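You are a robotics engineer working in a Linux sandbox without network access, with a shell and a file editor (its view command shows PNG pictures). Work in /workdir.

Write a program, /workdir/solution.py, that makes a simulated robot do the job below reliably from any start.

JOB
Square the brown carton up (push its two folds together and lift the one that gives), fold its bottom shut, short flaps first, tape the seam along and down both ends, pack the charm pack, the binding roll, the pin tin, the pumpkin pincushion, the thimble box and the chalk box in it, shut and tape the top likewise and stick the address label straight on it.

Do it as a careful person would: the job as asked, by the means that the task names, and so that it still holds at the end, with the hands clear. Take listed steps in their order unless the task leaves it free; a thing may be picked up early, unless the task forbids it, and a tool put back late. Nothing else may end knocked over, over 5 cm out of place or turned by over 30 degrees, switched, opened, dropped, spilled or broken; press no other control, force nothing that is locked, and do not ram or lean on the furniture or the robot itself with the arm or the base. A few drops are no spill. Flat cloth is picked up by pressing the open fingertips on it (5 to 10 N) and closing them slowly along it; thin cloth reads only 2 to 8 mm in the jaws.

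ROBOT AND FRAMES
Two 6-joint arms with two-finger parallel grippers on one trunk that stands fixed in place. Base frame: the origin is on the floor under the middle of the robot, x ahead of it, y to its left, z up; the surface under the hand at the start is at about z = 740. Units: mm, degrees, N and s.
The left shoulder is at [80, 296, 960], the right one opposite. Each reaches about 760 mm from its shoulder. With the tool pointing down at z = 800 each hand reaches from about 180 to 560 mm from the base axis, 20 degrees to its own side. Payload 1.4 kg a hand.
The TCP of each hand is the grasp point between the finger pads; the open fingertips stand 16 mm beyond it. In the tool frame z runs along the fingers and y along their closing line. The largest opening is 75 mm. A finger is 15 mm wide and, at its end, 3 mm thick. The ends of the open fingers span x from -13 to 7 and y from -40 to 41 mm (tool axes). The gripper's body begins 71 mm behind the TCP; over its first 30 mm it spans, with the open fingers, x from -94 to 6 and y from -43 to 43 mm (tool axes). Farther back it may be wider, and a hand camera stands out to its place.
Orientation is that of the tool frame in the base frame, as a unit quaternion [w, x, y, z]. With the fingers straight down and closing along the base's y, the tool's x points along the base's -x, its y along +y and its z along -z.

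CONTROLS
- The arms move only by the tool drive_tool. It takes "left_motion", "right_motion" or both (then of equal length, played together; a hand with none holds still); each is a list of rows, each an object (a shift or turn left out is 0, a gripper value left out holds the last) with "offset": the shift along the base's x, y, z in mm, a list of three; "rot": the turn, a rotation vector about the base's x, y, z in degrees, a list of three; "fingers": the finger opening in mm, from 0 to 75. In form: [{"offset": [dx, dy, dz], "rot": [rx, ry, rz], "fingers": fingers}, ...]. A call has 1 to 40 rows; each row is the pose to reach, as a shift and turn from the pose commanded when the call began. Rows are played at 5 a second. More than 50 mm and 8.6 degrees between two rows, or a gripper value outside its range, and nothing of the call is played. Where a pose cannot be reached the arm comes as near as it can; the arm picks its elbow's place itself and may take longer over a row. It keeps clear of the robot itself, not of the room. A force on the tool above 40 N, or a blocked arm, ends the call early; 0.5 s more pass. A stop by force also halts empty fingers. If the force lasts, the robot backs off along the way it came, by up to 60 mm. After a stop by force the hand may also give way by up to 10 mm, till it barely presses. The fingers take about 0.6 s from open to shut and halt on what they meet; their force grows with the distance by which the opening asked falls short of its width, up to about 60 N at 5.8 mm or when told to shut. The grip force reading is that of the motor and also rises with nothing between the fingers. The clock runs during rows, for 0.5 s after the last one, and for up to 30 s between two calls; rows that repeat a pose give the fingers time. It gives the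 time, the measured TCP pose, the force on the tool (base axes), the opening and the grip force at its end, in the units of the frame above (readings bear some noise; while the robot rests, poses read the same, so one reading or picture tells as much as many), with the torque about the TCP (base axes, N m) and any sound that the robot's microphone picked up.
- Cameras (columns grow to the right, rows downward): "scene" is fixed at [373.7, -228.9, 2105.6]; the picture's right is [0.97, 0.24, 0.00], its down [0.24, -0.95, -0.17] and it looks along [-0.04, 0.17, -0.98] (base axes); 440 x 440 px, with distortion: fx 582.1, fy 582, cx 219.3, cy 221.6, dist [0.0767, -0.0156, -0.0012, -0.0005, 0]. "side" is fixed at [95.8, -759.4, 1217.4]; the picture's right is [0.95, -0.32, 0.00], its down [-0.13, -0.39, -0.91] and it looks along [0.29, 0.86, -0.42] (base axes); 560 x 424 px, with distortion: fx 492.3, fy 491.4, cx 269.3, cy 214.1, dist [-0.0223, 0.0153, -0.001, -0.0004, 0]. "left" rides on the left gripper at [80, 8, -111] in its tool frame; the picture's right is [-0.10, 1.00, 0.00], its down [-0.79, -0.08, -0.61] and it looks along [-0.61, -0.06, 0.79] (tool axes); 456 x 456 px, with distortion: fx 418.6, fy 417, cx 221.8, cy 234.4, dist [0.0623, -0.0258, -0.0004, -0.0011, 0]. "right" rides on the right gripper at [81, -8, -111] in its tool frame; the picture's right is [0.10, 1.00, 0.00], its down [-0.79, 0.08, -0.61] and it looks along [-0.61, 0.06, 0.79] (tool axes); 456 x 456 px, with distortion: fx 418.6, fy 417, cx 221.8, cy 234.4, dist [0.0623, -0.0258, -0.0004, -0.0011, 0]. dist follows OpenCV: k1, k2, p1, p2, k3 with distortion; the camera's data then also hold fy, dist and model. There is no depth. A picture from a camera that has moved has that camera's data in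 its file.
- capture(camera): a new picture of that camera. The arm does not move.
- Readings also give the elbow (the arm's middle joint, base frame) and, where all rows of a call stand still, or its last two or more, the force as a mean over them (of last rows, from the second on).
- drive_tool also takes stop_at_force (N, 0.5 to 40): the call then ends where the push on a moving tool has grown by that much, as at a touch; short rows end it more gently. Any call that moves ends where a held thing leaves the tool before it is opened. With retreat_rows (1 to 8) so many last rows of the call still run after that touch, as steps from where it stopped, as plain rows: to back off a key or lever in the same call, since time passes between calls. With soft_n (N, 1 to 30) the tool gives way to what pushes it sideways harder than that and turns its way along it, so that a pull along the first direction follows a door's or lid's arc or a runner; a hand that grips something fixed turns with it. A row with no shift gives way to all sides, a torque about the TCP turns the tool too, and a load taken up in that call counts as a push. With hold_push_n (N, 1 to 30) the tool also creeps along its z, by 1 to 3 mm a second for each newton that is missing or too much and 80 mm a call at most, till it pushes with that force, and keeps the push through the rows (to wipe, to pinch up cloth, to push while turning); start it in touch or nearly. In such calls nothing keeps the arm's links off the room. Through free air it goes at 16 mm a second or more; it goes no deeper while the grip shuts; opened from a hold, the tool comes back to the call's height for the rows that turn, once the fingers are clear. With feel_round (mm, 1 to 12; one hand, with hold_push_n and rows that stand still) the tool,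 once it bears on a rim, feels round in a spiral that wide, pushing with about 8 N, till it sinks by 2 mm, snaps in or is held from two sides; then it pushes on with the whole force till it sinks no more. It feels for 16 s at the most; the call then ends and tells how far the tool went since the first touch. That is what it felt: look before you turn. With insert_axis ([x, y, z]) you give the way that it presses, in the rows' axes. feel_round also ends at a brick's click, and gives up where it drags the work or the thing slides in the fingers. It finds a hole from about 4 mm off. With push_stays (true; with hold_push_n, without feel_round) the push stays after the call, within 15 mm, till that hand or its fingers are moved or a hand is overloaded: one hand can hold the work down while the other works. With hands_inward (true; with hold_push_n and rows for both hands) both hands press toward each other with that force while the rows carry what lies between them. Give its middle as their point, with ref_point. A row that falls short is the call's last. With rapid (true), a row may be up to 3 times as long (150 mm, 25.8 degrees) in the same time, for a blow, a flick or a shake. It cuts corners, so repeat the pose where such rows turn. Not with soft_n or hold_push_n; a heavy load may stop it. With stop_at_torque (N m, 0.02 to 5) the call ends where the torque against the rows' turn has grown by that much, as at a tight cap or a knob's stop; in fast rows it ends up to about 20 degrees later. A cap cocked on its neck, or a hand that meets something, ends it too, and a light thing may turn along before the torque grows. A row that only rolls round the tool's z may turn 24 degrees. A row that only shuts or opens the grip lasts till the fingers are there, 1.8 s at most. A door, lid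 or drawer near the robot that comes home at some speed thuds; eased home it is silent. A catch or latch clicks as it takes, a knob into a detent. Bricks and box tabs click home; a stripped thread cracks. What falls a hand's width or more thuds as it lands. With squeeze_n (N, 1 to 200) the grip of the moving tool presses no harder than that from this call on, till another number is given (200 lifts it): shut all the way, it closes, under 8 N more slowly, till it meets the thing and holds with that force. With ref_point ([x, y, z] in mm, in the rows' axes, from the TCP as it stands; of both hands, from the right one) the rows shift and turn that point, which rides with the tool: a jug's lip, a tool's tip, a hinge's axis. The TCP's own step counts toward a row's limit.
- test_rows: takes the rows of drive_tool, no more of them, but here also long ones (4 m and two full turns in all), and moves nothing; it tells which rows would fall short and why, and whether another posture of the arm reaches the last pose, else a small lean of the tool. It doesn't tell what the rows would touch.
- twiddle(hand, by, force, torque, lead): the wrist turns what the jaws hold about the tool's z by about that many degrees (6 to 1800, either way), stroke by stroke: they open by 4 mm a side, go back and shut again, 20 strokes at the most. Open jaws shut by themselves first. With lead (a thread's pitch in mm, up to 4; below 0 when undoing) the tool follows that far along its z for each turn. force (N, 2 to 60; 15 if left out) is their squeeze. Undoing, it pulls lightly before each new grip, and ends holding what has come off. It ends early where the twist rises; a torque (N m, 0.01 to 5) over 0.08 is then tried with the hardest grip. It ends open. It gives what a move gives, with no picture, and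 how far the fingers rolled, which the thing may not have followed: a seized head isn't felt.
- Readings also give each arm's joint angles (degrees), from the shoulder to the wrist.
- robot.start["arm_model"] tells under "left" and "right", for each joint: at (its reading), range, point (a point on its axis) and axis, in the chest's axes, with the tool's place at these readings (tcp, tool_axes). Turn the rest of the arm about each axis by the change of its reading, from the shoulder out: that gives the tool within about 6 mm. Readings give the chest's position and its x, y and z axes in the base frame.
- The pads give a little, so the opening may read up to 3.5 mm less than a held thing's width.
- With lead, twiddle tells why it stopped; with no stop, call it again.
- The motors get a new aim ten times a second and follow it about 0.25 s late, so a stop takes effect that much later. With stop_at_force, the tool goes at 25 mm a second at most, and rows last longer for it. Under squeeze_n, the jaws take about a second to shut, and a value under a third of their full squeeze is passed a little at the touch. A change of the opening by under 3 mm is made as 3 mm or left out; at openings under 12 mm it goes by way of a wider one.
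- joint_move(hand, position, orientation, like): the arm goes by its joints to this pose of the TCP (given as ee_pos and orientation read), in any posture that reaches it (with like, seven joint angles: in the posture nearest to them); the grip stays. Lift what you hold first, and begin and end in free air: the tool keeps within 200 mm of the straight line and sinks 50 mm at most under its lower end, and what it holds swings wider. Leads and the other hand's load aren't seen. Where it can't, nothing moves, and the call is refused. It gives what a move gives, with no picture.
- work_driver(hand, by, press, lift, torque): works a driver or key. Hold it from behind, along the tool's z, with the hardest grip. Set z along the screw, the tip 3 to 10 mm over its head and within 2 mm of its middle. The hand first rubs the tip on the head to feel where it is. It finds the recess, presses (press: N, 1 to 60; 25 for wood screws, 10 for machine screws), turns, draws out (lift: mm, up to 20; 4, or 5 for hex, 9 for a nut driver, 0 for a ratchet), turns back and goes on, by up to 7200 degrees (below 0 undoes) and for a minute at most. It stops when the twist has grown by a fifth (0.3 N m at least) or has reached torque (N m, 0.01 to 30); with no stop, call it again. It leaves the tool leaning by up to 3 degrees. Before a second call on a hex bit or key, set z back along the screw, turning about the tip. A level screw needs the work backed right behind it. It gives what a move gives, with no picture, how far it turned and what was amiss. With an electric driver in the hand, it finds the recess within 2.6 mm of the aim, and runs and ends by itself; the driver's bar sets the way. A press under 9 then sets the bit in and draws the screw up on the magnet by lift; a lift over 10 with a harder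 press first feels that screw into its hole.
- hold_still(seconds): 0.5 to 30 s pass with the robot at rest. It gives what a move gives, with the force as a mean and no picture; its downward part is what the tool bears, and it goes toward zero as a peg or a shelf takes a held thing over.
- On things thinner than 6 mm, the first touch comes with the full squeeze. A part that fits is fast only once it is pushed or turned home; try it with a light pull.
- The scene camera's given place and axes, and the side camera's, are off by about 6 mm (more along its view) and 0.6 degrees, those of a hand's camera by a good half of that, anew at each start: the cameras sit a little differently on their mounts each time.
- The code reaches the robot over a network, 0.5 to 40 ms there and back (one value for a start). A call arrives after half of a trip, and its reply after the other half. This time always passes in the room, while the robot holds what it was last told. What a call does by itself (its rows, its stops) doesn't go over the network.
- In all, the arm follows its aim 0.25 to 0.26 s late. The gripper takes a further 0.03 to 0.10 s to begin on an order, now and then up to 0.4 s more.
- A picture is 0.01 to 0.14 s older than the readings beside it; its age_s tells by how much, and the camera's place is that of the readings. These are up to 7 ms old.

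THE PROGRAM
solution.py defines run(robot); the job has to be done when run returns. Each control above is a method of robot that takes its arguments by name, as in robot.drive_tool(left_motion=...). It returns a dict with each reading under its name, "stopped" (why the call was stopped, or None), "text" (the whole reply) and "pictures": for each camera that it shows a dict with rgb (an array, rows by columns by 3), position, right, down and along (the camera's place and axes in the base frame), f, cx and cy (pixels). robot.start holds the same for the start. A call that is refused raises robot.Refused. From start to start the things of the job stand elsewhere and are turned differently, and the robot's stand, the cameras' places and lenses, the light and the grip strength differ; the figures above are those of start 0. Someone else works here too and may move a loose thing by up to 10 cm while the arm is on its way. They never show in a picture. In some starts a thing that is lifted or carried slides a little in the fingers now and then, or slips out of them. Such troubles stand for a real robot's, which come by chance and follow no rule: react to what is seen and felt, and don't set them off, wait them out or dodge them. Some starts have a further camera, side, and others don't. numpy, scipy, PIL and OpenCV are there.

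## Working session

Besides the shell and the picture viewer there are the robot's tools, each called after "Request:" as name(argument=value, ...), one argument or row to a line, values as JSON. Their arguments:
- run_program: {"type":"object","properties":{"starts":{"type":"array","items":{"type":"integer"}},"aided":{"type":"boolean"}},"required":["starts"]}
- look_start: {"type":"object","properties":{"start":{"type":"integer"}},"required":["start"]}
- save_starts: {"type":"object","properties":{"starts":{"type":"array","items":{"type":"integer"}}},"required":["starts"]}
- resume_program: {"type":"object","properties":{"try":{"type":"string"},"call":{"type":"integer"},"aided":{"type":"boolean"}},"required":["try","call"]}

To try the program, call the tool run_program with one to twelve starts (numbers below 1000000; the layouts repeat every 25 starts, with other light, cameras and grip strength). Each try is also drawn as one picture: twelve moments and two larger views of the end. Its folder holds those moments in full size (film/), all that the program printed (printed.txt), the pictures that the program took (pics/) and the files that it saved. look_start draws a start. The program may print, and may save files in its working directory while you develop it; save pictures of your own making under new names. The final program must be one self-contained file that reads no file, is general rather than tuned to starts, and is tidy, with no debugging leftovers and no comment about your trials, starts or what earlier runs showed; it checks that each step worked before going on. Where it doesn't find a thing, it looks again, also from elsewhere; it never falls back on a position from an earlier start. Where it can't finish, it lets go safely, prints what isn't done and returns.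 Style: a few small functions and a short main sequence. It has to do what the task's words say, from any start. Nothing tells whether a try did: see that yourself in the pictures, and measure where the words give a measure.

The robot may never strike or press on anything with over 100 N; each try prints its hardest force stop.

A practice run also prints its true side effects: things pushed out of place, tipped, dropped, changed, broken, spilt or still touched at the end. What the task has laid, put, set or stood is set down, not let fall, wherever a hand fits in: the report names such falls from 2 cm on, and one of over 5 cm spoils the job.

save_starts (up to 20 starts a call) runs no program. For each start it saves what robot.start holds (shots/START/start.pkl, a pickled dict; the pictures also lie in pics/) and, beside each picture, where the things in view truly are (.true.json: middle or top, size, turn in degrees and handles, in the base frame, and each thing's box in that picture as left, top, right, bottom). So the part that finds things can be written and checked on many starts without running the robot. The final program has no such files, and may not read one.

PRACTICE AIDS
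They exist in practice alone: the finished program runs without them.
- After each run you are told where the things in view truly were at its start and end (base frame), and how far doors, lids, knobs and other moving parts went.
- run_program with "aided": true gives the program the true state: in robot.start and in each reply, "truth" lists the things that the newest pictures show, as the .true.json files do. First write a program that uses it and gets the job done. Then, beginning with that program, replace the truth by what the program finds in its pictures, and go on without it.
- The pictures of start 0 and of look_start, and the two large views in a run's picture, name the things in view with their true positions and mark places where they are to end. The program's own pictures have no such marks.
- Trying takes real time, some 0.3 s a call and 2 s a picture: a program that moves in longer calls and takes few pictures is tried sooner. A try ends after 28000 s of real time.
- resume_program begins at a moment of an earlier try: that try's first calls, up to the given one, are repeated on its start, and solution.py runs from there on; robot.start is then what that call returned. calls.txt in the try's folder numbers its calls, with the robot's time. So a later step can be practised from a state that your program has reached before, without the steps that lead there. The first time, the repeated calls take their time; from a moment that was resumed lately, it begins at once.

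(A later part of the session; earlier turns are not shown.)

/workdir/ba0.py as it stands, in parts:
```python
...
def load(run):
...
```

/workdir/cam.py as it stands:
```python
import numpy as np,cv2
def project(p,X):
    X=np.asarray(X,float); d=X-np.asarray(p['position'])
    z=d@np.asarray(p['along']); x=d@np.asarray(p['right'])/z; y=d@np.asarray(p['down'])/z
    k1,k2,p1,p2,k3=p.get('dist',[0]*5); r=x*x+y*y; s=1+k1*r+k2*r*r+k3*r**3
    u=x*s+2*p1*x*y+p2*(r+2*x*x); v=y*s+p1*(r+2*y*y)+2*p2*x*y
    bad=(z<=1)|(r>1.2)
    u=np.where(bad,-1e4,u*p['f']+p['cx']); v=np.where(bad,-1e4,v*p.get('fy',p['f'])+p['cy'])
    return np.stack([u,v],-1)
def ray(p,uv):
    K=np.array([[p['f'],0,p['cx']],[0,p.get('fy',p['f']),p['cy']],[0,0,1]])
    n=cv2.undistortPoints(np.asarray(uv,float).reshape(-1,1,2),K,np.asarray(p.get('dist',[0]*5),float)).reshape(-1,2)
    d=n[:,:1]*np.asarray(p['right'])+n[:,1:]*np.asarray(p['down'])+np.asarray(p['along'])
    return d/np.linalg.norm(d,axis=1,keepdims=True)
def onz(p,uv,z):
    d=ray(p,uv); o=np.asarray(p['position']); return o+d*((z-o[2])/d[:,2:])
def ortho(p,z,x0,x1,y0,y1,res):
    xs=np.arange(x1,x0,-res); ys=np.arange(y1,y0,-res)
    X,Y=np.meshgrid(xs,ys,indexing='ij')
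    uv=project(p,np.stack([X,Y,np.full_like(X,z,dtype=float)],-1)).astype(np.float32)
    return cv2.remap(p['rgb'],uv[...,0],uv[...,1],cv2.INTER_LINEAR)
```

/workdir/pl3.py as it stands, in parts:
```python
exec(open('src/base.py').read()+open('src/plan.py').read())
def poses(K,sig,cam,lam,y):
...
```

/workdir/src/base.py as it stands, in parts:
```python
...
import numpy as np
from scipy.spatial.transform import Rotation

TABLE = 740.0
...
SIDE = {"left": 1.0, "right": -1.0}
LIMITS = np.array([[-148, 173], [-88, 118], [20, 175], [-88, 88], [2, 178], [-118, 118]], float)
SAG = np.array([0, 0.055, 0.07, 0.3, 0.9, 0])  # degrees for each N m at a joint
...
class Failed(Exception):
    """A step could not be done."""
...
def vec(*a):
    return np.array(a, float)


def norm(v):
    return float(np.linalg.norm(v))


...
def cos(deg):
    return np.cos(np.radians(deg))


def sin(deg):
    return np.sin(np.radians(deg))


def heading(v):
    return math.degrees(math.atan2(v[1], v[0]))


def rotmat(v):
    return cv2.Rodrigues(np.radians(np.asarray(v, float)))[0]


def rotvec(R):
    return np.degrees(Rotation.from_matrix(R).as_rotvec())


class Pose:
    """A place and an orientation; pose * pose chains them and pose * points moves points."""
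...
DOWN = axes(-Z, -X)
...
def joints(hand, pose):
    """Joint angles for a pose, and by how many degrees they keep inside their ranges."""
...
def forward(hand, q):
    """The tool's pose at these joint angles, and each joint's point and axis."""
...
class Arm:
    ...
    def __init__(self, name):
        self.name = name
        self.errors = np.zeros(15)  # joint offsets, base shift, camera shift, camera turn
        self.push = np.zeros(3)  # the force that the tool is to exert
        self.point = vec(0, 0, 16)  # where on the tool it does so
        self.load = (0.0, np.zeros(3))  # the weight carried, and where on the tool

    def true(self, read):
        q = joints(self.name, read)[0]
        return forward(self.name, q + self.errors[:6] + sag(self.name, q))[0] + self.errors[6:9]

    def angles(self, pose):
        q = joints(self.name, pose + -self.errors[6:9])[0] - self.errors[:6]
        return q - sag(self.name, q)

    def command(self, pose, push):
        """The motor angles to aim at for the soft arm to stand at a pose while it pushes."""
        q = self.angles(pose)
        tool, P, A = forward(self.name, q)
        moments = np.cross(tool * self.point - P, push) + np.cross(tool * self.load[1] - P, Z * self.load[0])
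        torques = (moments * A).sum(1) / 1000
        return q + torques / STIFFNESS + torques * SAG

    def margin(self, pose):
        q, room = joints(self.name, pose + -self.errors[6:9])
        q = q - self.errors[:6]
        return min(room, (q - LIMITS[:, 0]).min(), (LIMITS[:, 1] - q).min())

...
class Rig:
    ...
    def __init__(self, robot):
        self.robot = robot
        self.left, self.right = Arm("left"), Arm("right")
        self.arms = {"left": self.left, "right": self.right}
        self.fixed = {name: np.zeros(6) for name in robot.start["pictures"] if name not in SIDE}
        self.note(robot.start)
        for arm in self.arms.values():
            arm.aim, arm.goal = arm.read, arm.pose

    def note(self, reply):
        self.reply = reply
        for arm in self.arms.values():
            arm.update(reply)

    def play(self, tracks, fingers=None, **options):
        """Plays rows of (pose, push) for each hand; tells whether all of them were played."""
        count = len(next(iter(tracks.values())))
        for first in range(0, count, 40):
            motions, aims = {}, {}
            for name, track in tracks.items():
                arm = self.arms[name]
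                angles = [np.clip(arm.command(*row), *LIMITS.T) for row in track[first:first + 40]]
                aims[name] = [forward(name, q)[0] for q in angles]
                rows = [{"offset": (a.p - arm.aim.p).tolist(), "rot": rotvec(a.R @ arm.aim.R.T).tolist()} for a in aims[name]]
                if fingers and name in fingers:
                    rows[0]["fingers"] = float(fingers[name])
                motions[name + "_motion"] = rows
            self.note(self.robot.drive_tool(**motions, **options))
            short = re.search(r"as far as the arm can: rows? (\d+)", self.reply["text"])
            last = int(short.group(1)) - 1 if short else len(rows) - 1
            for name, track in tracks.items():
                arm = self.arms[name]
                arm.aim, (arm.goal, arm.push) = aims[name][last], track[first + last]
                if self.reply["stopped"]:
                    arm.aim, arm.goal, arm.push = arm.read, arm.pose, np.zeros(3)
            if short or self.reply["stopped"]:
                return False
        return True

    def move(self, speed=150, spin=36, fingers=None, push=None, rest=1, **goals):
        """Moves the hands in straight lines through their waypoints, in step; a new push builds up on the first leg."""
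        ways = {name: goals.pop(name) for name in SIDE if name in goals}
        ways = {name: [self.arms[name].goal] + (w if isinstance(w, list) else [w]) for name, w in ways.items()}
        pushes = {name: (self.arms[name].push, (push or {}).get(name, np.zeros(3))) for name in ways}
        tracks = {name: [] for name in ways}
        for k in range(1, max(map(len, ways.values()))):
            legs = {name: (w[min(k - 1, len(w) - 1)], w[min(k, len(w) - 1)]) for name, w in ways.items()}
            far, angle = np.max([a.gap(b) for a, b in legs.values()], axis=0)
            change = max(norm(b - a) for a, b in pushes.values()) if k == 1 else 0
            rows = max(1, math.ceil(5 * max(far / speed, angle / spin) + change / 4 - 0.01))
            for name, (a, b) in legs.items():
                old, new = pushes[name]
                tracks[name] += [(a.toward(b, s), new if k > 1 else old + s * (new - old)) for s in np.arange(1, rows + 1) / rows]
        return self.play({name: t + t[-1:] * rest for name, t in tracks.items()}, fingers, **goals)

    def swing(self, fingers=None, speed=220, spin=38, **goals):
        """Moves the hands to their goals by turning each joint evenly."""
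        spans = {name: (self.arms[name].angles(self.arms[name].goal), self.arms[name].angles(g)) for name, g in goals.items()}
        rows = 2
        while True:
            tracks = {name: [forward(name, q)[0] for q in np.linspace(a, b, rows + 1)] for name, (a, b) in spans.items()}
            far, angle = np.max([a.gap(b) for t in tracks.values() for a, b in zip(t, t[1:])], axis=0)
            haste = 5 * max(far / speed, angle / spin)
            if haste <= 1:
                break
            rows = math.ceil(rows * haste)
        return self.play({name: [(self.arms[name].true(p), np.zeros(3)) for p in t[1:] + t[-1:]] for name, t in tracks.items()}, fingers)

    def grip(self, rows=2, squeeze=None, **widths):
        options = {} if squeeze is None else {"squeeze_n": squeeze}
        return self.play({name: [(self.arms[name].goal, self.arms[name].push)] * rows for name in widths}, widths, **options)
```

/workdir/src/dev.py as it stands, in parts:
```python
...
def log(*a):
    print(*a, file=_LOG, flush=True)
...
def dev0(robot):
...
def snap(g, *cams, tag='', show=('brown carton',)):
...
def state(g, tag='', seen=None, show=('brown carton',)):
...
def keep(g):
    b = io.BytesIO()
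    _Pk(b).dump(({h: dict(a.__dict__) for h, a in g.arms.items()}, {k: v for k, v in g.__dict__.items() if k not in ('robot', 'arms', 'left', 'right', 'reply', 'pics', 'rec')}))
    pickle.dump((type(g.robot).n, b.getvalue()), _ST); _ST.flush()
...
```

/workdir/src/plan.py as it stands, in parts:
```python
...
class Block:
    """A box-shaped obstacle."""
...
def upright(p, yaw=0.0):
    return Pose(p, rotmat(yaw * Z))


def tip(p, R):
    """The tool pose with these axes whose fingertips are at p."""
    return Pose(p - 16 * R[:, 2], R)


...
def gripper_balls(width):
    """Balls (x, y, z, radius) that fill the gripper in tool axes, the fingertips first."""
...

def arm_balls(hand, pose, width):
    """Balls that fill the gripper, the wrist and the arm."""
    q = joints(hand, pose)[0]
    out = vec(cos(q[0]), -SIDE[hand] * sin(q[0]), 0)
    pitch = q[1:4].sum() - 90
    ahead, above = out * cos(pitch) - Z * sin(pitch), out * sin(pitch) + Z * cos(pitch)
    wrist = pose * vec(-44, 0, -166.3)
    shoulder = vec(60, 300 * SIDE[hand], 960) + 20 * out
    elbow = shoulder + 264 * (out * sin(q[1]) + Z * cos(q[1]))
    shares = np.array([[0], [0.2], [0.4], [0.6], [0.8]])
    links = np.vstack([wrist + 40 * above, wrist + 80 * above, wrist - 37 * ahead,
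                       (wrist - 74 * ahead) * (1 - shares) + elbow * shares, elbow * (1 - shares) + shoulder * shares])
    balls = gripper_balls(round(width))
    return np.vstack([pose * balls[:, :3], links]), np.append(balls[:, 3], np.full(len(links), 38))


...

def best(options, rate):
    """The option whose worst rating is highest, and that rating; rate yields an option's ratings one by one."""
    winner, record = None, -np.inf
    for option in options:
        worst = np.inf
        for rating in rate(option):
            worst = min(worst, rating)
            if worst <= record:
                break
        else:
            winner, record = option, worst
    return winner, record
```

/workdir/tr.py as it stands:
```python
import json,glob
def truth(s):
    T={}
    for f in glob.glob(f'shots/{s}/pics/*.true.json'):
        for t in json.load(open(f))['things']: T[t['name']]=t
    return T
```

View /workdir/v/a.png

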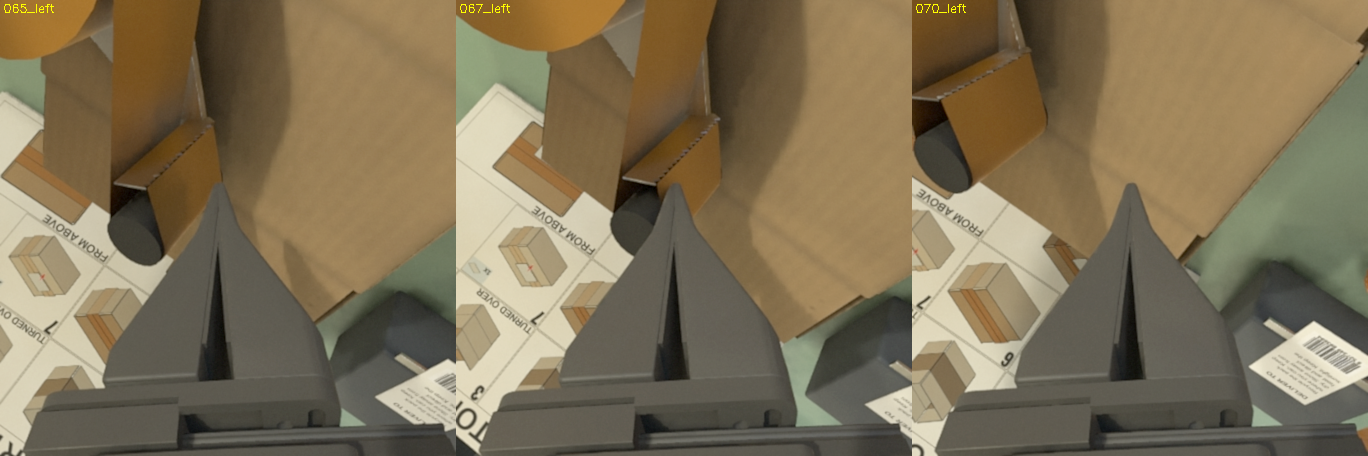

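```bash
cd /workdir
cp -r src src_old && python - <<'E'
import re
s=open('src/base.py').read()
s=s.replace("""        self.load = (0.0, np.zeros(3))  # the weight carried, and where on the tool
""","""        self.load = (0.0, np.zeros(3))  # the weight carried, and where on the tool
        self.held = np.zeros((0, 4))  # balls that fill what is carried, in tool axes
""")
a=s.index("    def swing("); b=s.index("    def grip(")
s=s[:a]+'''    def swing(self, hand, route, fingers=None, speed=220, spin=38):
        """Moves a hand through a list of joint angles, turning each joint evenly."""
        track = []
        for a, b in zip(route, route[1:]):
            rows, haste = 1, 2
            while haste > 1:
                rows = math.ceil(rows * haste)
                leg = [forward(hand, q)[0] for q in np.linspace(a, b, rows + 1)]
                far, angle = np.max([p.gap(q) for p, q in zip(leg, leg[1:])], axis=0)
                haste = 5 * max(far / speed, angle / spin)
            track += [(self.arms[hand].true(p), np.zeros(3)) for p in leg[1:]]
        return self.play({hand: track + track[-1:]}, fingers)

'''+s[b:]
s=s.replace("""                if self.reply["stopped"]:
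                    arm.aim, arm.goal, arm.push = arm.read, arm.pose, np.zeros(3)
            if short or self.reply["stopped"]:
                return False
        return True
""","""            if short or self.reply["stopped"]:
                for name in tracks:
                    self.settle(self.arms[name])
                return False
        return True

    def settle(self, arm):
        \"\"\"After a call that ended early, aims the arm at where it stands.\"\"\"
        arm.aim, arm.goal, arm.push = arm.read, arm.pose, np.zeros(3)
        x, y, z, w = Rotation.from_matrix(arm.aim.R).as_quat()
        with contextlib.suppress(self.robot.Refused):
            self.note(self.robot.joint_move(hand=arm.name, position=arm.aim.p.tolist(), orientation=[w, x, y, z]))
""")
s="import contextlib\n"+s
open('src/base.py','w').write(s)
p=open('src/plan.py').read()
a=p.index("def arm_balls("); b=p.index("def best(")
p=p[:a]+'''def arm_balls(arm, pose, width):
    """Balls that fill the gripper, the wrist and the arm, and last what it holds."""
    s, q = SIDE[arm.name], joints(arm.name, pose)[0]
    out = vec(cos(q[0]), -s * sin(q[0]), 0)
    pitch = q[1:4].sum() - 90
    ahead, above = out * cos(pitch) - Z * sin(pitch), out * sin(pitch) + Z * cos(pitch)
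    wrist = pose * vec(-44, 0, -166.3)
    shoulder = vec(60, 300 * s, 960) + 20 * out
    elbow = shoulder + 264 * (out * sin(q[1]) + Z * cos(q[1]))
    shares = np.array([[0], [0.2], [0.4], [0.6], [0.8]])
    links = np.vstack([wrist + 40 * above, wrist + 80 * above, wrist - 37 * ahead,
                       (wrist - 74 * ahead) * (1 - shares) + elbow * shares, elbow * (1 - shares) + shoulder * shares])
    balls = gripper_balls(round(width))
    return (np.vstack([pose * balls[:, :3], links, pose * arm.held[:, :3]]),
            np.concatenate([balls[:, 3], np.full(len(links), 38), arm.held[:, 3]]))


def distances(points, blocks):
    """Signed distance from each point to the nearest block."""
    p, R, half = (np.array(a) for a in zip(*((b.pose.p, b.pose.R, b.half) for b in blocks)))
    d = np.abs((points - p[:, None]) @ R) - half[:, None]
    return (np.linalg.norm(np.maximum(d, 0), axis=2) + np.minimum(d.max(2), 0)).min(0)


def between(one, other):
    """The gap between two sets of balls."""
    return (cdist(one[0], other[0]) - one[1][:, None] - other[1]).min()


BODY = [Block(Pose((55, 300 * s, 870)), (115, 115, 260)) for s in (1, -1)] + [Block(Pose((-40, 0, 1200)), (160, 160, 1000))]


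def gap(arm, pose, width, blocks, touched=(), other=None):
    """The millimetres that an arm keeps from everything; its fingertips may meet the table and what is touched."""
    points, radii = balls = arm_balls(arm, pose, width)
    gaps = [(points[10:, 2] - radii[10:]).min() - TABLE, (distances(points[:56], BODY) - radii[:56]).min()]
    if blocks:
        gaps.append((distances(points, blocks) - radii).min())
    if touched:
        gaps.append((distances(points[16:], touched) - radii[16:]).min())
    if other:
        gaps.append(between(balls, other) - 10)
    return min(gaps)


def room(arm, pose, *surroundings):
    """The least that a pose leaves to spare, in degrees of a joint or in millimetres."""
    margin = arm.margin(pose)
    return margin - 50 if margin < 0 else min(margin, gap(arm, pose, *surroundings))


def route(start, end, spare):
    """Joint angles that lead from start to end and keep clear, grown as a tree from either end."""
    ends = [(q, spare(q) - 2) for q in (start, end)]

    def free(a, b):
        steps = np.linspace(a, b, 2 + int(np.abs(b - a).max() / 2))
        return all(spare(q) >= min(20, *(least + norm(q - e) / 2 for e, least in ends)) for q in steps[::-1])

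    if free(start, end):
        return [start, end]
    trees, rng = ([[start]], [[end]]), np.random.default_rng(0)
    for k in range(1500):
        mine, theirs = trees[k % 2], trees[1 - k % 2]
        way = mine[int(len(mine) * rng.random() ** 2)]
        q = np.clip(way[-1] + rng.normal(0, 1, 6) * rng.uniform(5, 30), LIMITS[:, 0] + 8, LIMITS[:, 1] - 8)
        if free(way[-1], q):
            mine.append(way + [q])
            near = min(theirs, key=lambda w: norm(w[-1] - q))
            if free(q, near[-1]):
                return (mine[-1] + near[::-1])[::-1 if k % 2 else 1]
    raise Failed("no free way for the arm")


def travel(g, hand, goal, width=None):
    """Takes a hand to a pose, clear of everything."""
    arm, other = g.arms[hand], g.arms[OTHER[hand]]
    blocks, other = g.blocks(), arm_balls(other, other.pose, other.width)

    def spare(q):
        pose = forward(hand, q)[0]
        sound = norm(joints(hand, pose)[0] - q) < 1 and norm((pose * vec(-44, 0, -166) - vec(60, 300 * SIDE[hand], 0))[:2]) > 70
        return gap(arm, arm.true(pose), max(arm.width, width or 0), blocks, (), other) if sound else -np.inf

    way = route(arm.angles(arm.goal), arm.angles(goal), spare)
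    return g.swing(hand, way, None if width is None else {hand: width})


'''+p[b:]
open('src/plan.py','w').write(p)
s=open('src/base.py').read()
s=s.replace('from scipy.spatial.transform','from scipy.spatial.distance import cdist\nfrom scipy.spatial.transform')
s=s.replace('LIMITS = ','OTHER = {"left": "right", "right": "left"}\nLIMITS = ')
s=s.replace("""        self.note(robot.start)
""","""        self.things = {}  # the blocks that each known thing fills
        self.note(robot.start)
""")
s=s.replace("""    def note(self, reply):""","""    def blocks(self, *but):
        return [b for name, blocks in self.things.items() if name not in but for b in blocks]

    def note(self, reply):""")
open('src/base.py','w').write(s)
E
cat > exp/lib1.py <<'E'

def way(*L): return {h:[l[h] for l in L] for h in SIDE}
def attitudes(hand, p, tilts=(10,22,34,46,58), turns=range(-90,91,30), rolls=range(-100,101,20)):
    az = heading(p - vec(60,300*SIDE[hand],0))
    return [rotmat((az+t)*Z) @ rotmat(-a*Y) @ rotmat((r-t)*Z) @ DOWN for a in tilts for t in turns for r in rolls]
def hinge(rim, d):
    """frame on a flap's crease: x outward, z up; d = 0, 180 long flaps; 90, 270 short"""
    return rim * upright((0,0,0), d) * Pose((101,0,-4) if d % 180 else (71,0,0))
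def flap(rim, d, a): return hinge(rim,d) * Pose(R=rotmat(-a*Y))
def flap_block(rim, d, a): return Block(flap(rim,d,a)*Pose(35*Z), (4, 136 if d % 180 else 196, 70))
def carton_blocks(rim, short, long):
    h=rim.p[2]-TABLE
    return [Block(rim*Pose(-h/2*Z),(146,206,h))]+[flap_block(rim,d,short if d%180 else long) for d in (0,90,180,270)]
def pair(g, spots, scenes, width=0):
    """spots: hand -> points; scenes: per point (blocks, touched)"""
    good={}
    for h in SIDE:
        r=[(best([R],lambda R:(room(g.arms[h],tip(p,R),width,*s) for p,s in zip(spots[h],scenes)))[1],k,R) for k,R in enumerate(attitudes(h,spots[h][0]))]
        good[h]=[(v,R,arm_balls(g.arms[h],tip(spots[h][-2],R),width)) for v,k,R in sorted(r,reverse=True)[:60]]
    def rate(o):
        yield o[0][0]; yield o[1][0]
        yield between(o[0][2],o[1][2])*.5
    o,r=best(itertools.product(good['left'],good['right']),rate)
    return dict(left=o[0][1],right=o[1][1]),r
def fold_pair(g, rim, ds, others, end, M, offs=(-40,0,40)):
    def rad(a): return np.interp(a,(0,90),(58,45))
    def spot(d,a,off): return flap(rim,d,a)*vec(5,off*(1 if d==ds['left'] else -1),rad(a))
    A=(-15,0,30,60,90,end)
    scenes=[([flap_block(rim,d+90,others) for d in ds.values()] if others<45 else [],[flap_block(rim,d,max(a,0)) for d in ds.values()]+[flap_block(rim,d,180) for d in (0,90,180,270)]) for a in A]
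    r,off,R=max(((r,off,R) for off in offs for R,r in [pair(g,{h:[spot(d,a,off) for a in A] for h,d in ds.items()},scenes)]),key=lambda x:x[0])
    log('fold',r,off,[(R[h][:,2],R[h][:,0]) for h in R])
    def at(a,dz=0): return {h:tip(spot(d,a,off)+dz*Z,R[h]) for h,d in ds.items()}
    for h in SIDE: travel(g,h,at(-25,30)[h],0); state(g,'came')
    g.move(**way(at(-20),at(0)),speed=80); snap(g,'side',tag='a0')
    for a0,a1 in((0,15),(15,30),(30,60),(60,90),(90,end)):
        g.play({h:[(at(a)[h],-flap(rim,d,a).R[:,0]*min(a/15,1)*M/rad(a)) for a in np.linspace(a0,a1,7)[1:]] for h,d in ds.items()}); state(g,'a%d'%a1)
    snap(g,'side')
    g.move(**way(at(end),at(90),at(60),at(30,10),at(0,50)),speed=100); state(g,'free')
E
cat > exp/f5.py <<'E'
def run(robot):
    g = dev0(robot)
    rim=upright((404,-82,912),11)
    g.things['carton']=carton_blocks(rim,78,0)
    state(g,'begin'); g.settle(g.left); state(g,'settled')
    fold_pair(g,rim,dict(left=0,right=180),90,92,370,(0,15))
    snap(g,'side')
    keep(g)
E
./mk exp/lib1.py exp/f5.py @024:71
```

```text
runs/024_start0
```

Request:
resume_program(
  try="024_start0",
  call=71,
  aided=true,
)

```text
start 0: the program ran to its end; ended at 195 s after 13 calls; force stops 0; side effects: none; picture: runs/027_start0/film.png
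truly, at the start (base frame, mm): brown carton middle [348.0, -25.0, 742.0], turned -90.0 degrees; charm pack middle [253.0, 155.0, 752.0], turned -90.0 degrees; brown carton inside top [303.0, -25.0, 813.0], turned -90.0 degrees; binding roll middle [266.0, 282.0, 759.0], turned 173.0 degrees; pin tin middle [343.0, 155.0, 750.0], turned -90.0 degrees; pumpkin pincushion middle [458.0, 222.0, 756.0], turned -61.0 degrees; thimble box middle [541.0, 300.0, 756.0], turned -100.0 degrees; chalk box middle [433.0, 312.0, 750.0], turned -172.0 degrees; address label middle [531.0, 205.0, 815.0], turned -90.0 degrees; brown carton left bottom flap middle [266.0, 5.0, 748.0], turned to 0.0 degrees (shut 90.0, open 0.0); brown carton front bottom flap middle [262.0, -25.0, 742.0], turned to 0.0 degrees (shut 90.0, open 0.0); brown carton left wall middle [348.0, 5.0, 748.0], turned to 2.0 degrees (shut 90.0, open 0.0); brown carton back bottom flap middle [262.0, -165.0, 751.0], turned to 0.0 degrees (shut 90.0, open 0.0); brown carton left top flap middle [430.0, 5.0, 748.0], turned to 0.0 degrees (shut 90.0, open 0.0); brown carton back wall middle [348.0, -165.0, 751.0], turned to 178.0 degrees (shut 90.0, open 0.0); brown carton front top flap middle [434.0, -25.0, 742.0], turned to 0.0 degrees (shut 90.0, open 0.0)
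truly, at the end (base frame, mm): brown carton middle [392.0, -75.0, 861.0], turned -72.0 degrees; charm pack middle [253.0, 161.0, 752.0], turned -90.0 degrees; brown carton inside top [460.0, -54.0, 906.0], turned -72.0 degrees; binding roll middle [266.0, 282.0, 759.0], turned 173.0 degrees; pin tin middle [343.0, 155.0, 750.0], turned -90.0 degrees; pumpkin pincushion middle [458.0, 222.0, 756.0], turned -61.0 degrees; thimble box middle [541.0, 300.0, 756.0], turned -100.0 degrees; chalk box middle [433.0, 312.0, 750.0], turned -172.0 degrees; address label middle [531.0, 205.0, 815.0], turned -90.0 degrees; brown carton front bottom flap middle [392.0, -75.0, 948.0], turned to 0.6 degrees (shut 90.0, open 0.0); brown carton back bottom flap middle [531.0, -38.0, 948.0], turned to -0.3 degrees (shut 90.0, open 0.0); brown carton left bottom flap middle [440.0, 6.0, 903.0], turned to 97.9 degrees (shut 90.0, open 0.0); brown carton right bottom flap middle [483.0, -121.0, 918.0], turned to 74.2 degrees (shut 90.0, open 0.0); brown carton back wall middle [531.0, -38.0, 861.0], turned to 92.8 degrees (shut 90.0, open 0.0); brown carton left wall middle [431.0, 40.0, 861.0], turned to 87.2 degrees (shut 90.0, open 0.0); brown carton right wall middle [492.0, -154.0, 861.0], turned to 87.2 degrees (shut 90.0, open 0.0)
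truly, parts that move: brown carton left bottom flap turns from 90 (shut) to 0 (open) degrees: 0 at the start, 0 to 157.6 on the way, 97.9 at the end; brown carton front bottom flap turns from 90 (shut) to 0 (open) degrees: 0 at the start, -1.1 to 0.7 on the way, 0.6 at the end; brown carton left wall turns from 90 (shut) to 0 (open) degrees: 2 at the start, 2 to 87.2 on the way, 87.2 at the end; brown carton back bottom flap turns from 90 (shut) to 0 (open) degrees: 0 at the start, -1.3 to 0 on the way, -0.3 at the end; brown carton left top flap turns from 90 (shut) to 0 (open) degrees: 0 at the start, 0 to 1.3 on the way, 1.3 at the end; brown carton back wall turns from 90 (shut) to 0 (open) degrees: 178 at the start, 92.7 to 178 on the way, 92.8 at the end; brown carton front top flap turns from 90 (shut) to 0 (open) degrees: 0 at the start, -0.1 to 1.2 on the way, -0.1 at the end; brown carton right bottom flap turns from 90 (shut) to 0 (open) degrees: -0 at the start, -0 to 144.8 on the way, 74.2 at the end
```

```bash
cd /workdir && ./lg; ./crop '*side' 160 40 300 300 1.2 3 0
```

```text
runs/027_start0/
#71 begin l [337 17 1031] e[-1 -2 -3] F[-1 0 -1] w0 | r [399 -188 1032] e[12 4 -2] F[-2 0 -1] w0 
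#72 settled l [337 17 1030] e[0 0 0] F[0 -1 0] w0 | r [399 -188 1032] e[12 4 -2] F[-2 0 -1] w0 
fold 15.507235356964912 15 [(array([ 0.2, -0.5, -0.8]), array([-0.9,  0.2, -0.4])), (array([ 0.5,  0.5, -0.7]), array([-0.8,  0.1, -0.6]))]
#73 came l [496 -37 997] e[0 3 -9] F[3 -1 -1] w0 | r [399 -188 1032] e[12 4 -2] F[-2 0 -1] w0 carton[332 -94 861] y-78 t90
#74 came l [494 -37 1003] e[-2 3 -3] F[-10 6 -6] w0 | r [293 -94 1005] e[-1 -1 1] F[0 0 0] w0 
#76 a0 l [471 -39 965] e[-1 6 -19] F[5 -4 1] w0 | r [314 -90 978] e[-4 0 -3] F[-1 0 0] w0 carton[333 -94 863] y-78 t91
#77 a15 l [413 -52 970] e[-45 -5 -10] F[4 -4 2] w0 | r [360 -88 993] e[27 -1 15] F[-1 -1 -1] w0 carton[359 -89 889] y-78 t102
#78 a30 l [399 -49 953] e[-47 1 -22] F[0 2 0] w0 | r [365 -89 976] e[21 -5 4] F[-2 1 -1] w0 carton[369 -88 886] y-76 t101
#79 a60 l [389 -41 920] e[-39 12 -34] F[-2 1 1] w0 | r [361 -95 930] e[-1 -14 -22] F[-1 -1 1] w0 carton[385 -81 861] y-75 t89 LB=96
#80 a90 l [407 -31 891] e[-17 23 -39] F[-2 1 0] w0 | r [338 -103 885] e[-29 -23 -43] F[0 0 0] w0 carton[390 -75 861] y-73 t90 LB=116
#81 a92 l [407 -30 891] e[-16 24 -38] F[0 -1 2] w0 | r [334 -104 882] e[-33 -24 -44] F[0 0 0] w0 carton[389 -75 861] y-73 t90 LB=117
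#82  l [407 -30 891] e[-16 24 -38] F[0 -1 2] w0 | r [334 -104 882] e[-33 -24 -44] F[0 0 0] w0 
#83 free l [473 -48 1039] e[0 -4 5] F[-4 3 -2] w0 | r [318 -89 1028] e[1 1 -3] F[1 -1 0] w0 carton[392 -75 861] y-72 t90 LB=97 RW=87
#84  l [473 -48 1039] e[0 -4 5] F[-4 3 -2] w0 | r [318 -89 1028] e[1 1 -3] F[1 -1 0] w0 
```

View /workdir/v/a.png

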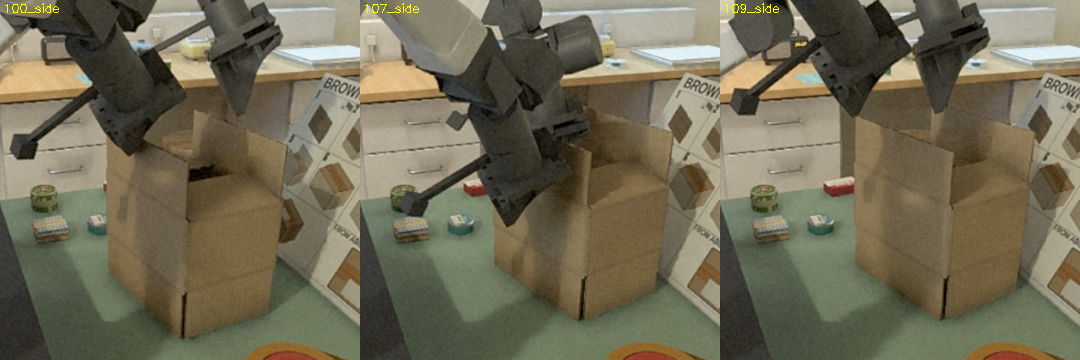

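```bash
cd /workdir && cat lay.py | head -40; python lay.py; python - <<'E'
import pickle,numpy as np
np.set_printoptions(precision=1,suppress=True)
for r in pickle.load(open('/workdir/runs/027_start0/rec.pkl','rb')): print(r['tag'],r['left']['aim'],r['left']['read']-r['left']['aim'])
E
```

```text
import pickle,numpy as np,cv2
from cam import *
from tr import *
o=[]
for s in range(25):
    p=pickle.load(open(f'shots/{s}/start.pkl','rb'))['pictures']['scene']
    r=3.6
    im=ortho(p,750,0,900,-750,450,r)[:,:,::-1].copy(); im=(255*(im/255)**.7).astype('uint8')
    T=truth(s)
    for n,t in T.items():
        if 'size' in t and 'centre' in t:
            c=np.array(t['centre'][:2]);a=np.radians(t['yaw']);u=np.array([np.cos(a),np.sin(a)]);v=np.array([-u[1],u[0]]);w,h=np.array(t['size'][:2])/2
            P=[c+u*i*w+v*j*h for i,j in((1,1),(1,-1),(-1,-1),(-1,1))]
            if n=='brown carton':P=[c+u*i+v*j*121 for i,j in((240,1),(240,-1),(-100,-1),(-100,1))]
            cv2.polylines(im,[np.array([[(450-q[1])/r,(900-q[0])/r] for q in P]).round().astype(int)],1,(0,255,255))
    for y in(300,-300):cv2.circle(im,(int((450-y)/r),int(840/r)),4,(0,0,255),-1)
    cv2.putText(im,str(s),(2,14),0,.5,(255,255,255),2);o.append(im)
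cv2.imwrite('v/a.png',np.vstack([np.hstack(o[i:i+5]) for i in range(0,25,5)]))
begin [41.8 21.5 66.5 77.3 89.8 56.3] [ 0.4  0.4  0.2 -0.2  0.2  0.5]
settled [42.2 21.9 66.7 77.1 90.  56.8] [ 0.   0.1 -0.1  0.1 -0.1 -0.1]
came [32.2 55.6 20.1 71.  70.3 16.6] [-0.3  2.3 -2.8  2.2 -0.3 -0.4]
came [32.2 55.6 20.1 71.  70.3 16.6] [-0.2 -0.4  1.3  0.1 -0.1 -0.3]
a0 [34.1 42.  50.8 53.4 71.2 18.4] [-0.5  2.4 -0.7  1.9 -0.3 -0.5]
a15 [37.4 39.  58.7 56.8 66.1 20.3] [-0.2  0.5 -1.   0.4  0.3  0. ]
a30 [38.4 36.9 65.4 53.7 67.7 21.1] [-0.2  0.4 -0.3 -0.1 -0.3 -0.1]
a60 [39.3 34.9 75.7 46.6 71.8 21.9] [-0.  -0.1 -0.5 -0.5 -0.6  0. ]
a90 [38.6 35.4 81.4 38.8 76.5 21.6] [-0.2 -0.3 -0.6 -0.8 -0.8  0.4]
a92 [38.5 35.5 81.7 38.2 76.8 21.5] [-0.1 -0.4 -0.7 -0.3 -0.9  0.4]
 [38.5 35.5 81.7 38.2 76.8 21.5] [-0.1 -0.4 -0.7 -0.3 -0.9  0.4]
free [34.1 50.4 23.4 72.3 71.2 18.4] [ 0.3  0.8 -2.5  0.7  0.1  0.2]
 [34.1 50.4 23.4 72.3 71.2 18.4] [ 0.3  0.8 -2.5  0.7  0.1  0.2]
```

View /workdir/v/a.png

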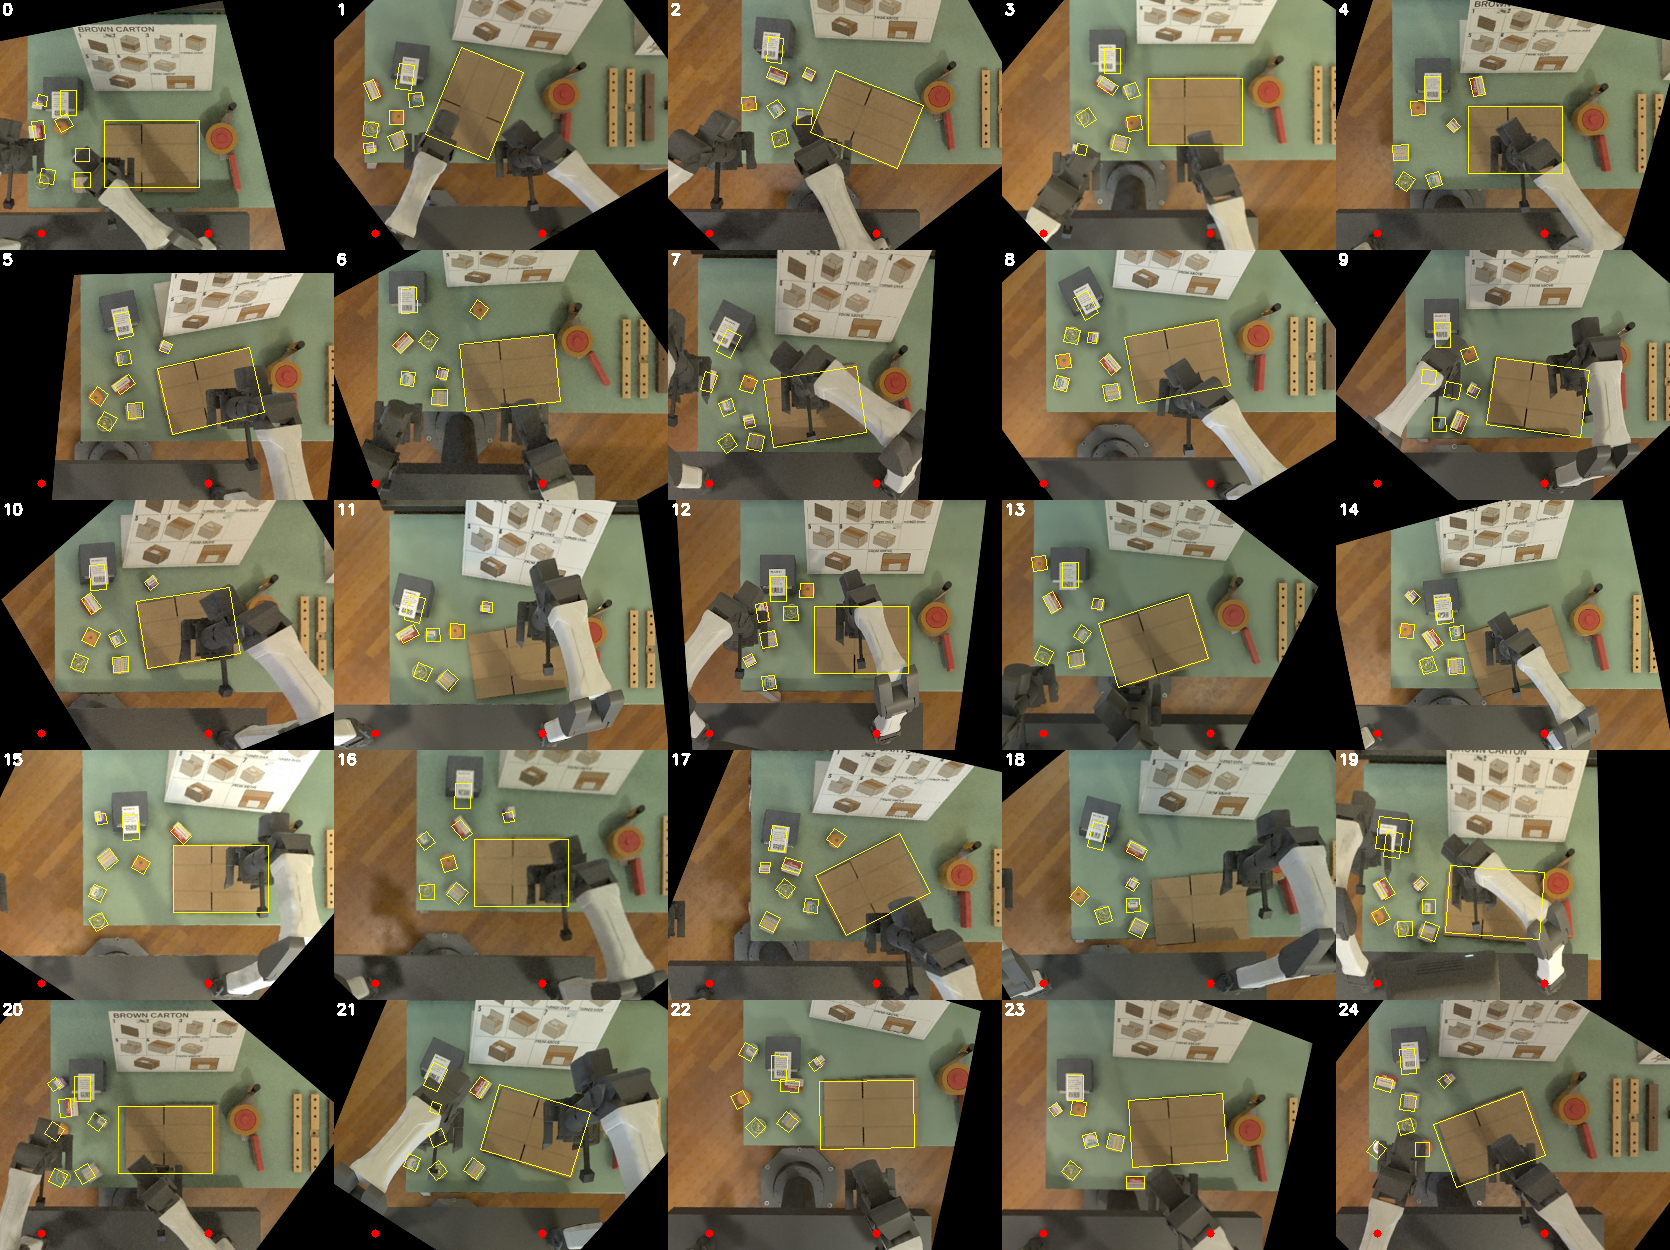

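```bash
cd /workdir && python - <<'E'
s=open('src/base.py').read()
a=s.index("    def play("); b=s.index("    def settle(")
s=s[:a]+'''    def play(self, tracks, fingers=None, **options):
        """Plays rows of (pose, push) for each hand, easing in and out; tells whether all of them were played."""
        for first in range(0, max(map(len, tracks.values())), 38):
            motions = {}
            for name, track in tracks.items():
                arm, part = self.arms[name], track[first:first + 38]
                q = [np.clip(arm.command(*row), *LIMITS.T) for row in part]
                q = np.array([joints(name, arm.aim)[0]] * 2 + q + q[-1:] * 2)
                aims = [forward(name, eased)[0] for eased in (q[:-2] + q[1:-1] + q[2:]) / 3]
                rows = [{"offset": (a.p - arm.aim.p).tolist(), "rot": rotvec(a.R @ arm.aim.R.T).tolist()} for a in aims]
                if fingers and name in fingers:
                    rows[0]["fingers"] = float(fingers[name])
                motions[name + "_motion"] = rows
                arm.aim, (arm.goal, arm.push) = aims[-1], part[-1]
            self.note(self.robot.drive_tool(**motions, **options))
            if self.reply["stopped"] or "as far as the arm can" in self.reply["text"]:
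                for name in tracks:
                    self.settle(self.arms[name])
                return False
        return True

'''+s[b:]
s=s.replace("push=None, rest=1,","push=None, rest=0,").replace("self.play({hand: track + track[-1:]}, fingers)","self.play({hand: track}, fingers)")
s=s.replace("""        return min(room, (q - LIMITS[:, 0]).min(), (LIMITS[:, 1] - q).min())""","""        return min(room, (q - LIMITS[:, 0]).min(), (LIMITS[:, 1] - q).min(), (q[2] - 35) / 2)""")
s=s.replace("import re\n","")
open('src/base.py','w').write(s)
d=open('src/dev.py').read().replace("import pickle\n","import pickle, re\n",1); open('src/dev.py','w').write(d)
l=open('exp/lib1.py').read()
l=l.replace("A=(-15,0,30,60,90,end)","A=(-25,0,30,60,90,end)").replace("tilts=(10,22,34,46,58)","tilts=(10,22,34,46,58,68)").replace("(58,45)","(52,45)")
l=l.replace("g.move(**way(at(-20),at(0)),speed=80); snap(g,'side',tag='a0')","g.move(**at(-20),speed=80); g.move(**at(0),speed=80); snap(g,'left',tag='a0')")
open('exp/lib1.py','w').write(l)
E
sed -i 's/(0,15))/(0,30,60))/' exp/f5.py; ./mk exp/lib1.py exp/f5.py @024:71
```

```text
runs/024_start0
```

Request:
resume_program(
  try="024_start0",
  call=71,
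  aided=true,
)

```text
start 0: the program ran to its end; ended at 203 s after 14 calls; force stops 0; side effects: none; picture: runs/028_start0/film.png
truly, at the start (base frame, mm): brown carton middle [348.0, -25.0, 742.0], turned -90.0 degrees; charm pack middle [253.0, 155.0, 752.0], turned -90.0 degrees; brown carton inside top [303.0, -25.0, 813.0], turned -90.0 degrees; binding roll middle [266.0, 282.0, 759.0], turned 173.0 degrees; pin tin middle [343.0, 155.0, 750.0], turned -90.0 degrees; pumpkin pincushion middle [458.0, 222.0, 756.0], turned -61.0 degrees; thimble box middle [541.0, 300.0, 756.0], turned -100.0 degrees; chalk box middle [433.0, 312.0, 750.0], turned -172.0 degrees; address label middle [531.0, 205.0, 815.0], turned -90.0 degrees; brown carton left bottom flap middle [266.0, 5.0, 748.0], turned to 0.0 degrees (shut 90.0, open 0.0); brown carton front bottom flap middle [262.0, -25.0, 742.0], turned to 0.0 degrees (shut 90.0, open 0.0); brown carton left wall middle [348.0, 5.0, 748.0], turned to 2.0 degrees (shut 90.0, open 0.0); brown carton back bottom flap middle [262.0, -165.0, 751.0], turned to 0.0 degrees (shut 90.0, open 0.0); brown carton left top flap middle [430.0, 5.0, 748.0], turned to 0.0 degrees (shut 90.0, open 0.0); brown carton back wall middle [348.0, -165.0, 751.0], turned to 178.0 degrees (shut 90.0, open 0.0); brown carton front top flap middle [434.0, -25.0, 742.0], turned to 0.0 degrees (shut 90.0, open 0.0)
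truly, at the end (base frame, mm): brown carton middle [362.0, -77.0, 861.0], turned -78.0 degrees; charm pack middle [253.0, 161.0, 752.0], turned -90.0 degrees; brown carton inside top [433.0, -62.0, 906.0], turned -78.0 degrees; binding roll middle [266.0, 282.0, 759.0], turned 173.0 degrees; pin tin middle [343.0, 155.0, 750.0], turned -90.0 degrees; thimble box middle [541.0, 300.0, 756.0], turned -100.0 degrees; chalk box middle [433.0, 312.0, 750.0], turned -172.0 degrees; address label middle [531.0, 205.0, 815.0], turned -90.0 degrees; brown carton front bottom flap middle [363.0, -77.0, 947.0], turned to 1.3 degrees (shut 90.0, open 0.0); brown carton back bottom flap middle [500.0, -51.0, 947.0], turned to 6.6 degrees (shut 90.0, open 0.0); brown carton left bottom flap middle [419.0, 2.0, 913.0], turned to 81.2 degrees (shut 90.0, open 0.0); brown carton right bottom flap middle [447.0, -129.0, 917.0], turned to 75.4 degrees (shut 90.0, open 0.0); brown carton left wall middle [412.0, 36.0, 861.0], turned to 88.7 degrees (shut 90.0, open 0.0); brown carton back wall middle [503.0, -50.0, 861.0], turned to 91.3 degrees (shut 90.0, open 0.0); brown carton right wall middle [454.0, -163.0, 861.0], turned to 88.7 degrees (shut 90.0, open 0.0); brown carton front top flap middle [358.0, -78.0, 775.0], turned to -6.9 degrees (shut 90.0, open 0.0)
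truly, parts that move: brown carton left bottom flap turns from 90 (shut) to 0 (open) degrees: 0 at the start, 0 to 82.9 on the way, 81.2 at the end; brown carton front bottom flap turns from 90 (shut) to 0 (open) degrees: 0 at the start, -1.1 to 9 on the way, 1.3 at the end; brown carton left wall turns from 90 (shut) to 0 (open) degrees: 2 at the start, 2 to 90.8 on the way, 88.7 at the end; brown carton back bottom flap turns from 90 (shut) to 0 (open) degrees: 0 at the start, -1.3 to 17.7 on the way, 6.6 at the end; brown carton left top flap turns from 90 (shut) to 0 (open) degrees: 0 at the start, 0 to 0 on the way, 0 at the end; brown carton back wall turns from 90 (shut) to 0 (open) degrees: 178 at the start, 89.1 to 178 on the way, 91.3 at the end; brown carton front top flap turns from 90 (shut) to 0 (open) degrees: 0 at the start, -19.7 to 1.2 on the way, -6.9 at the end; brown carton right bottom flap turns from 90 (shut) to 0 (open) degrees: 74.4 at the start, 74.4 to 77.1 on the way, 75.4 at the end
```

```bash
cd /workdir && ./lg; ./crop '*' 100 40 340 340 1.1 3 0
```

```text
runs/028_start0/
#71 begin l [337 17 1031] e[-1 -2 -3] F[-1 0 -1] w0 | r [399 -188 1032] e[12 4 -2] F[-2 0 -1] w0 
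#72 settled l [337 17 1030] e[0 0 0] F[0 -1 0] w0 | r [399 -188 1032] e[12 4 -2] F[-2 0 -1] w0 
fold 13.507879784268031 60 [(array([ 0.2, -0.5, -0.8]), array([-0.8,  0.4, -0.5])), (array([ 0.7,  0.2, -0.7]), array([-0.7,  0.6, -0.5]))]
#73 came l [486 4 1003] e[2 0 3] F[5 -2 2] w0 | r [399 -188 1032] e[12 4 -2] F[-1 0 -1] w0 
#74 came l [486 4 1003] e[2 0 2] F[0 0 0] w0 | r [287 -45 1000] e[1 0 2] F[-1 0 0] w0 
#77 a0 l [470 2 976] e[6 3 -2] F[3 0 0] w0 | r [302 -43 970] e[-5 -2 -5] F[-2 -1 -1] w0 carton[331 -94 861] y-77 t90
#78 a15 l [453 0 974] e[2 3 -2] F[5 6 -1] w0 | r [312 -40 966] e[-9 -1 -7] F[-10 -1 1] w0 carton[335 -98 861] y-77 t90 BB=14 BW=89 FB=9 LW=90 RB=75
#79 a30 l [452 0 973] e[13 5 2] F[9 2 4] w0 | r [310 -44 949] e[-22 -8 -19] F[-11 -2 3] w0 BB=15 FB=8
#80 a60 l [456 1 972] e[35 9 18] F[9 4 10] w0 | r [314 -49 925] e[-35 -16 -27] F[-11 -3 10] w0 carton[341 -97 861] y-77 t90 BB=16 FB=5 FT=-4 LB=82
#81 a90 l [474 5 966] e[60 15 36] F[6 5 14] w0 | r [331 -46 918] e[-25 -14 -10] F[-10 -6 18] w0 carton[359 -93 858] y-77 t90 FT=-19 RB=76
#82 a92 l [474 5 966] e[59 15 38] F[3 6 14] w0 | r [330 -46 916] e[-26 -14 -10] F[-10 -6 18] w0 BB=17 RB=77
#83  l [474 5 966] e[59 15 38] F[3 6 14] w0 | r [330 -46 916] e[-26 -14 -10] F[-10 -6 18] w0 
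#84 free l [463 -1 1027] e[0 -1 0] F[3 -2 2] w0 | r [306 -41 1020] e[-1 0 -5] F[0 0 -3] w0 carton[362 -77 861] y-78 t90 BB=6 BW=91 LB=81 LW=88 RB=75 RW=88
#85  l [463 -1 1027] e[0 -1 0] F[3 -2 2] w0 | r [306 -41 1020] e[-1 0 -5] F[0 0 -3] w0 
```

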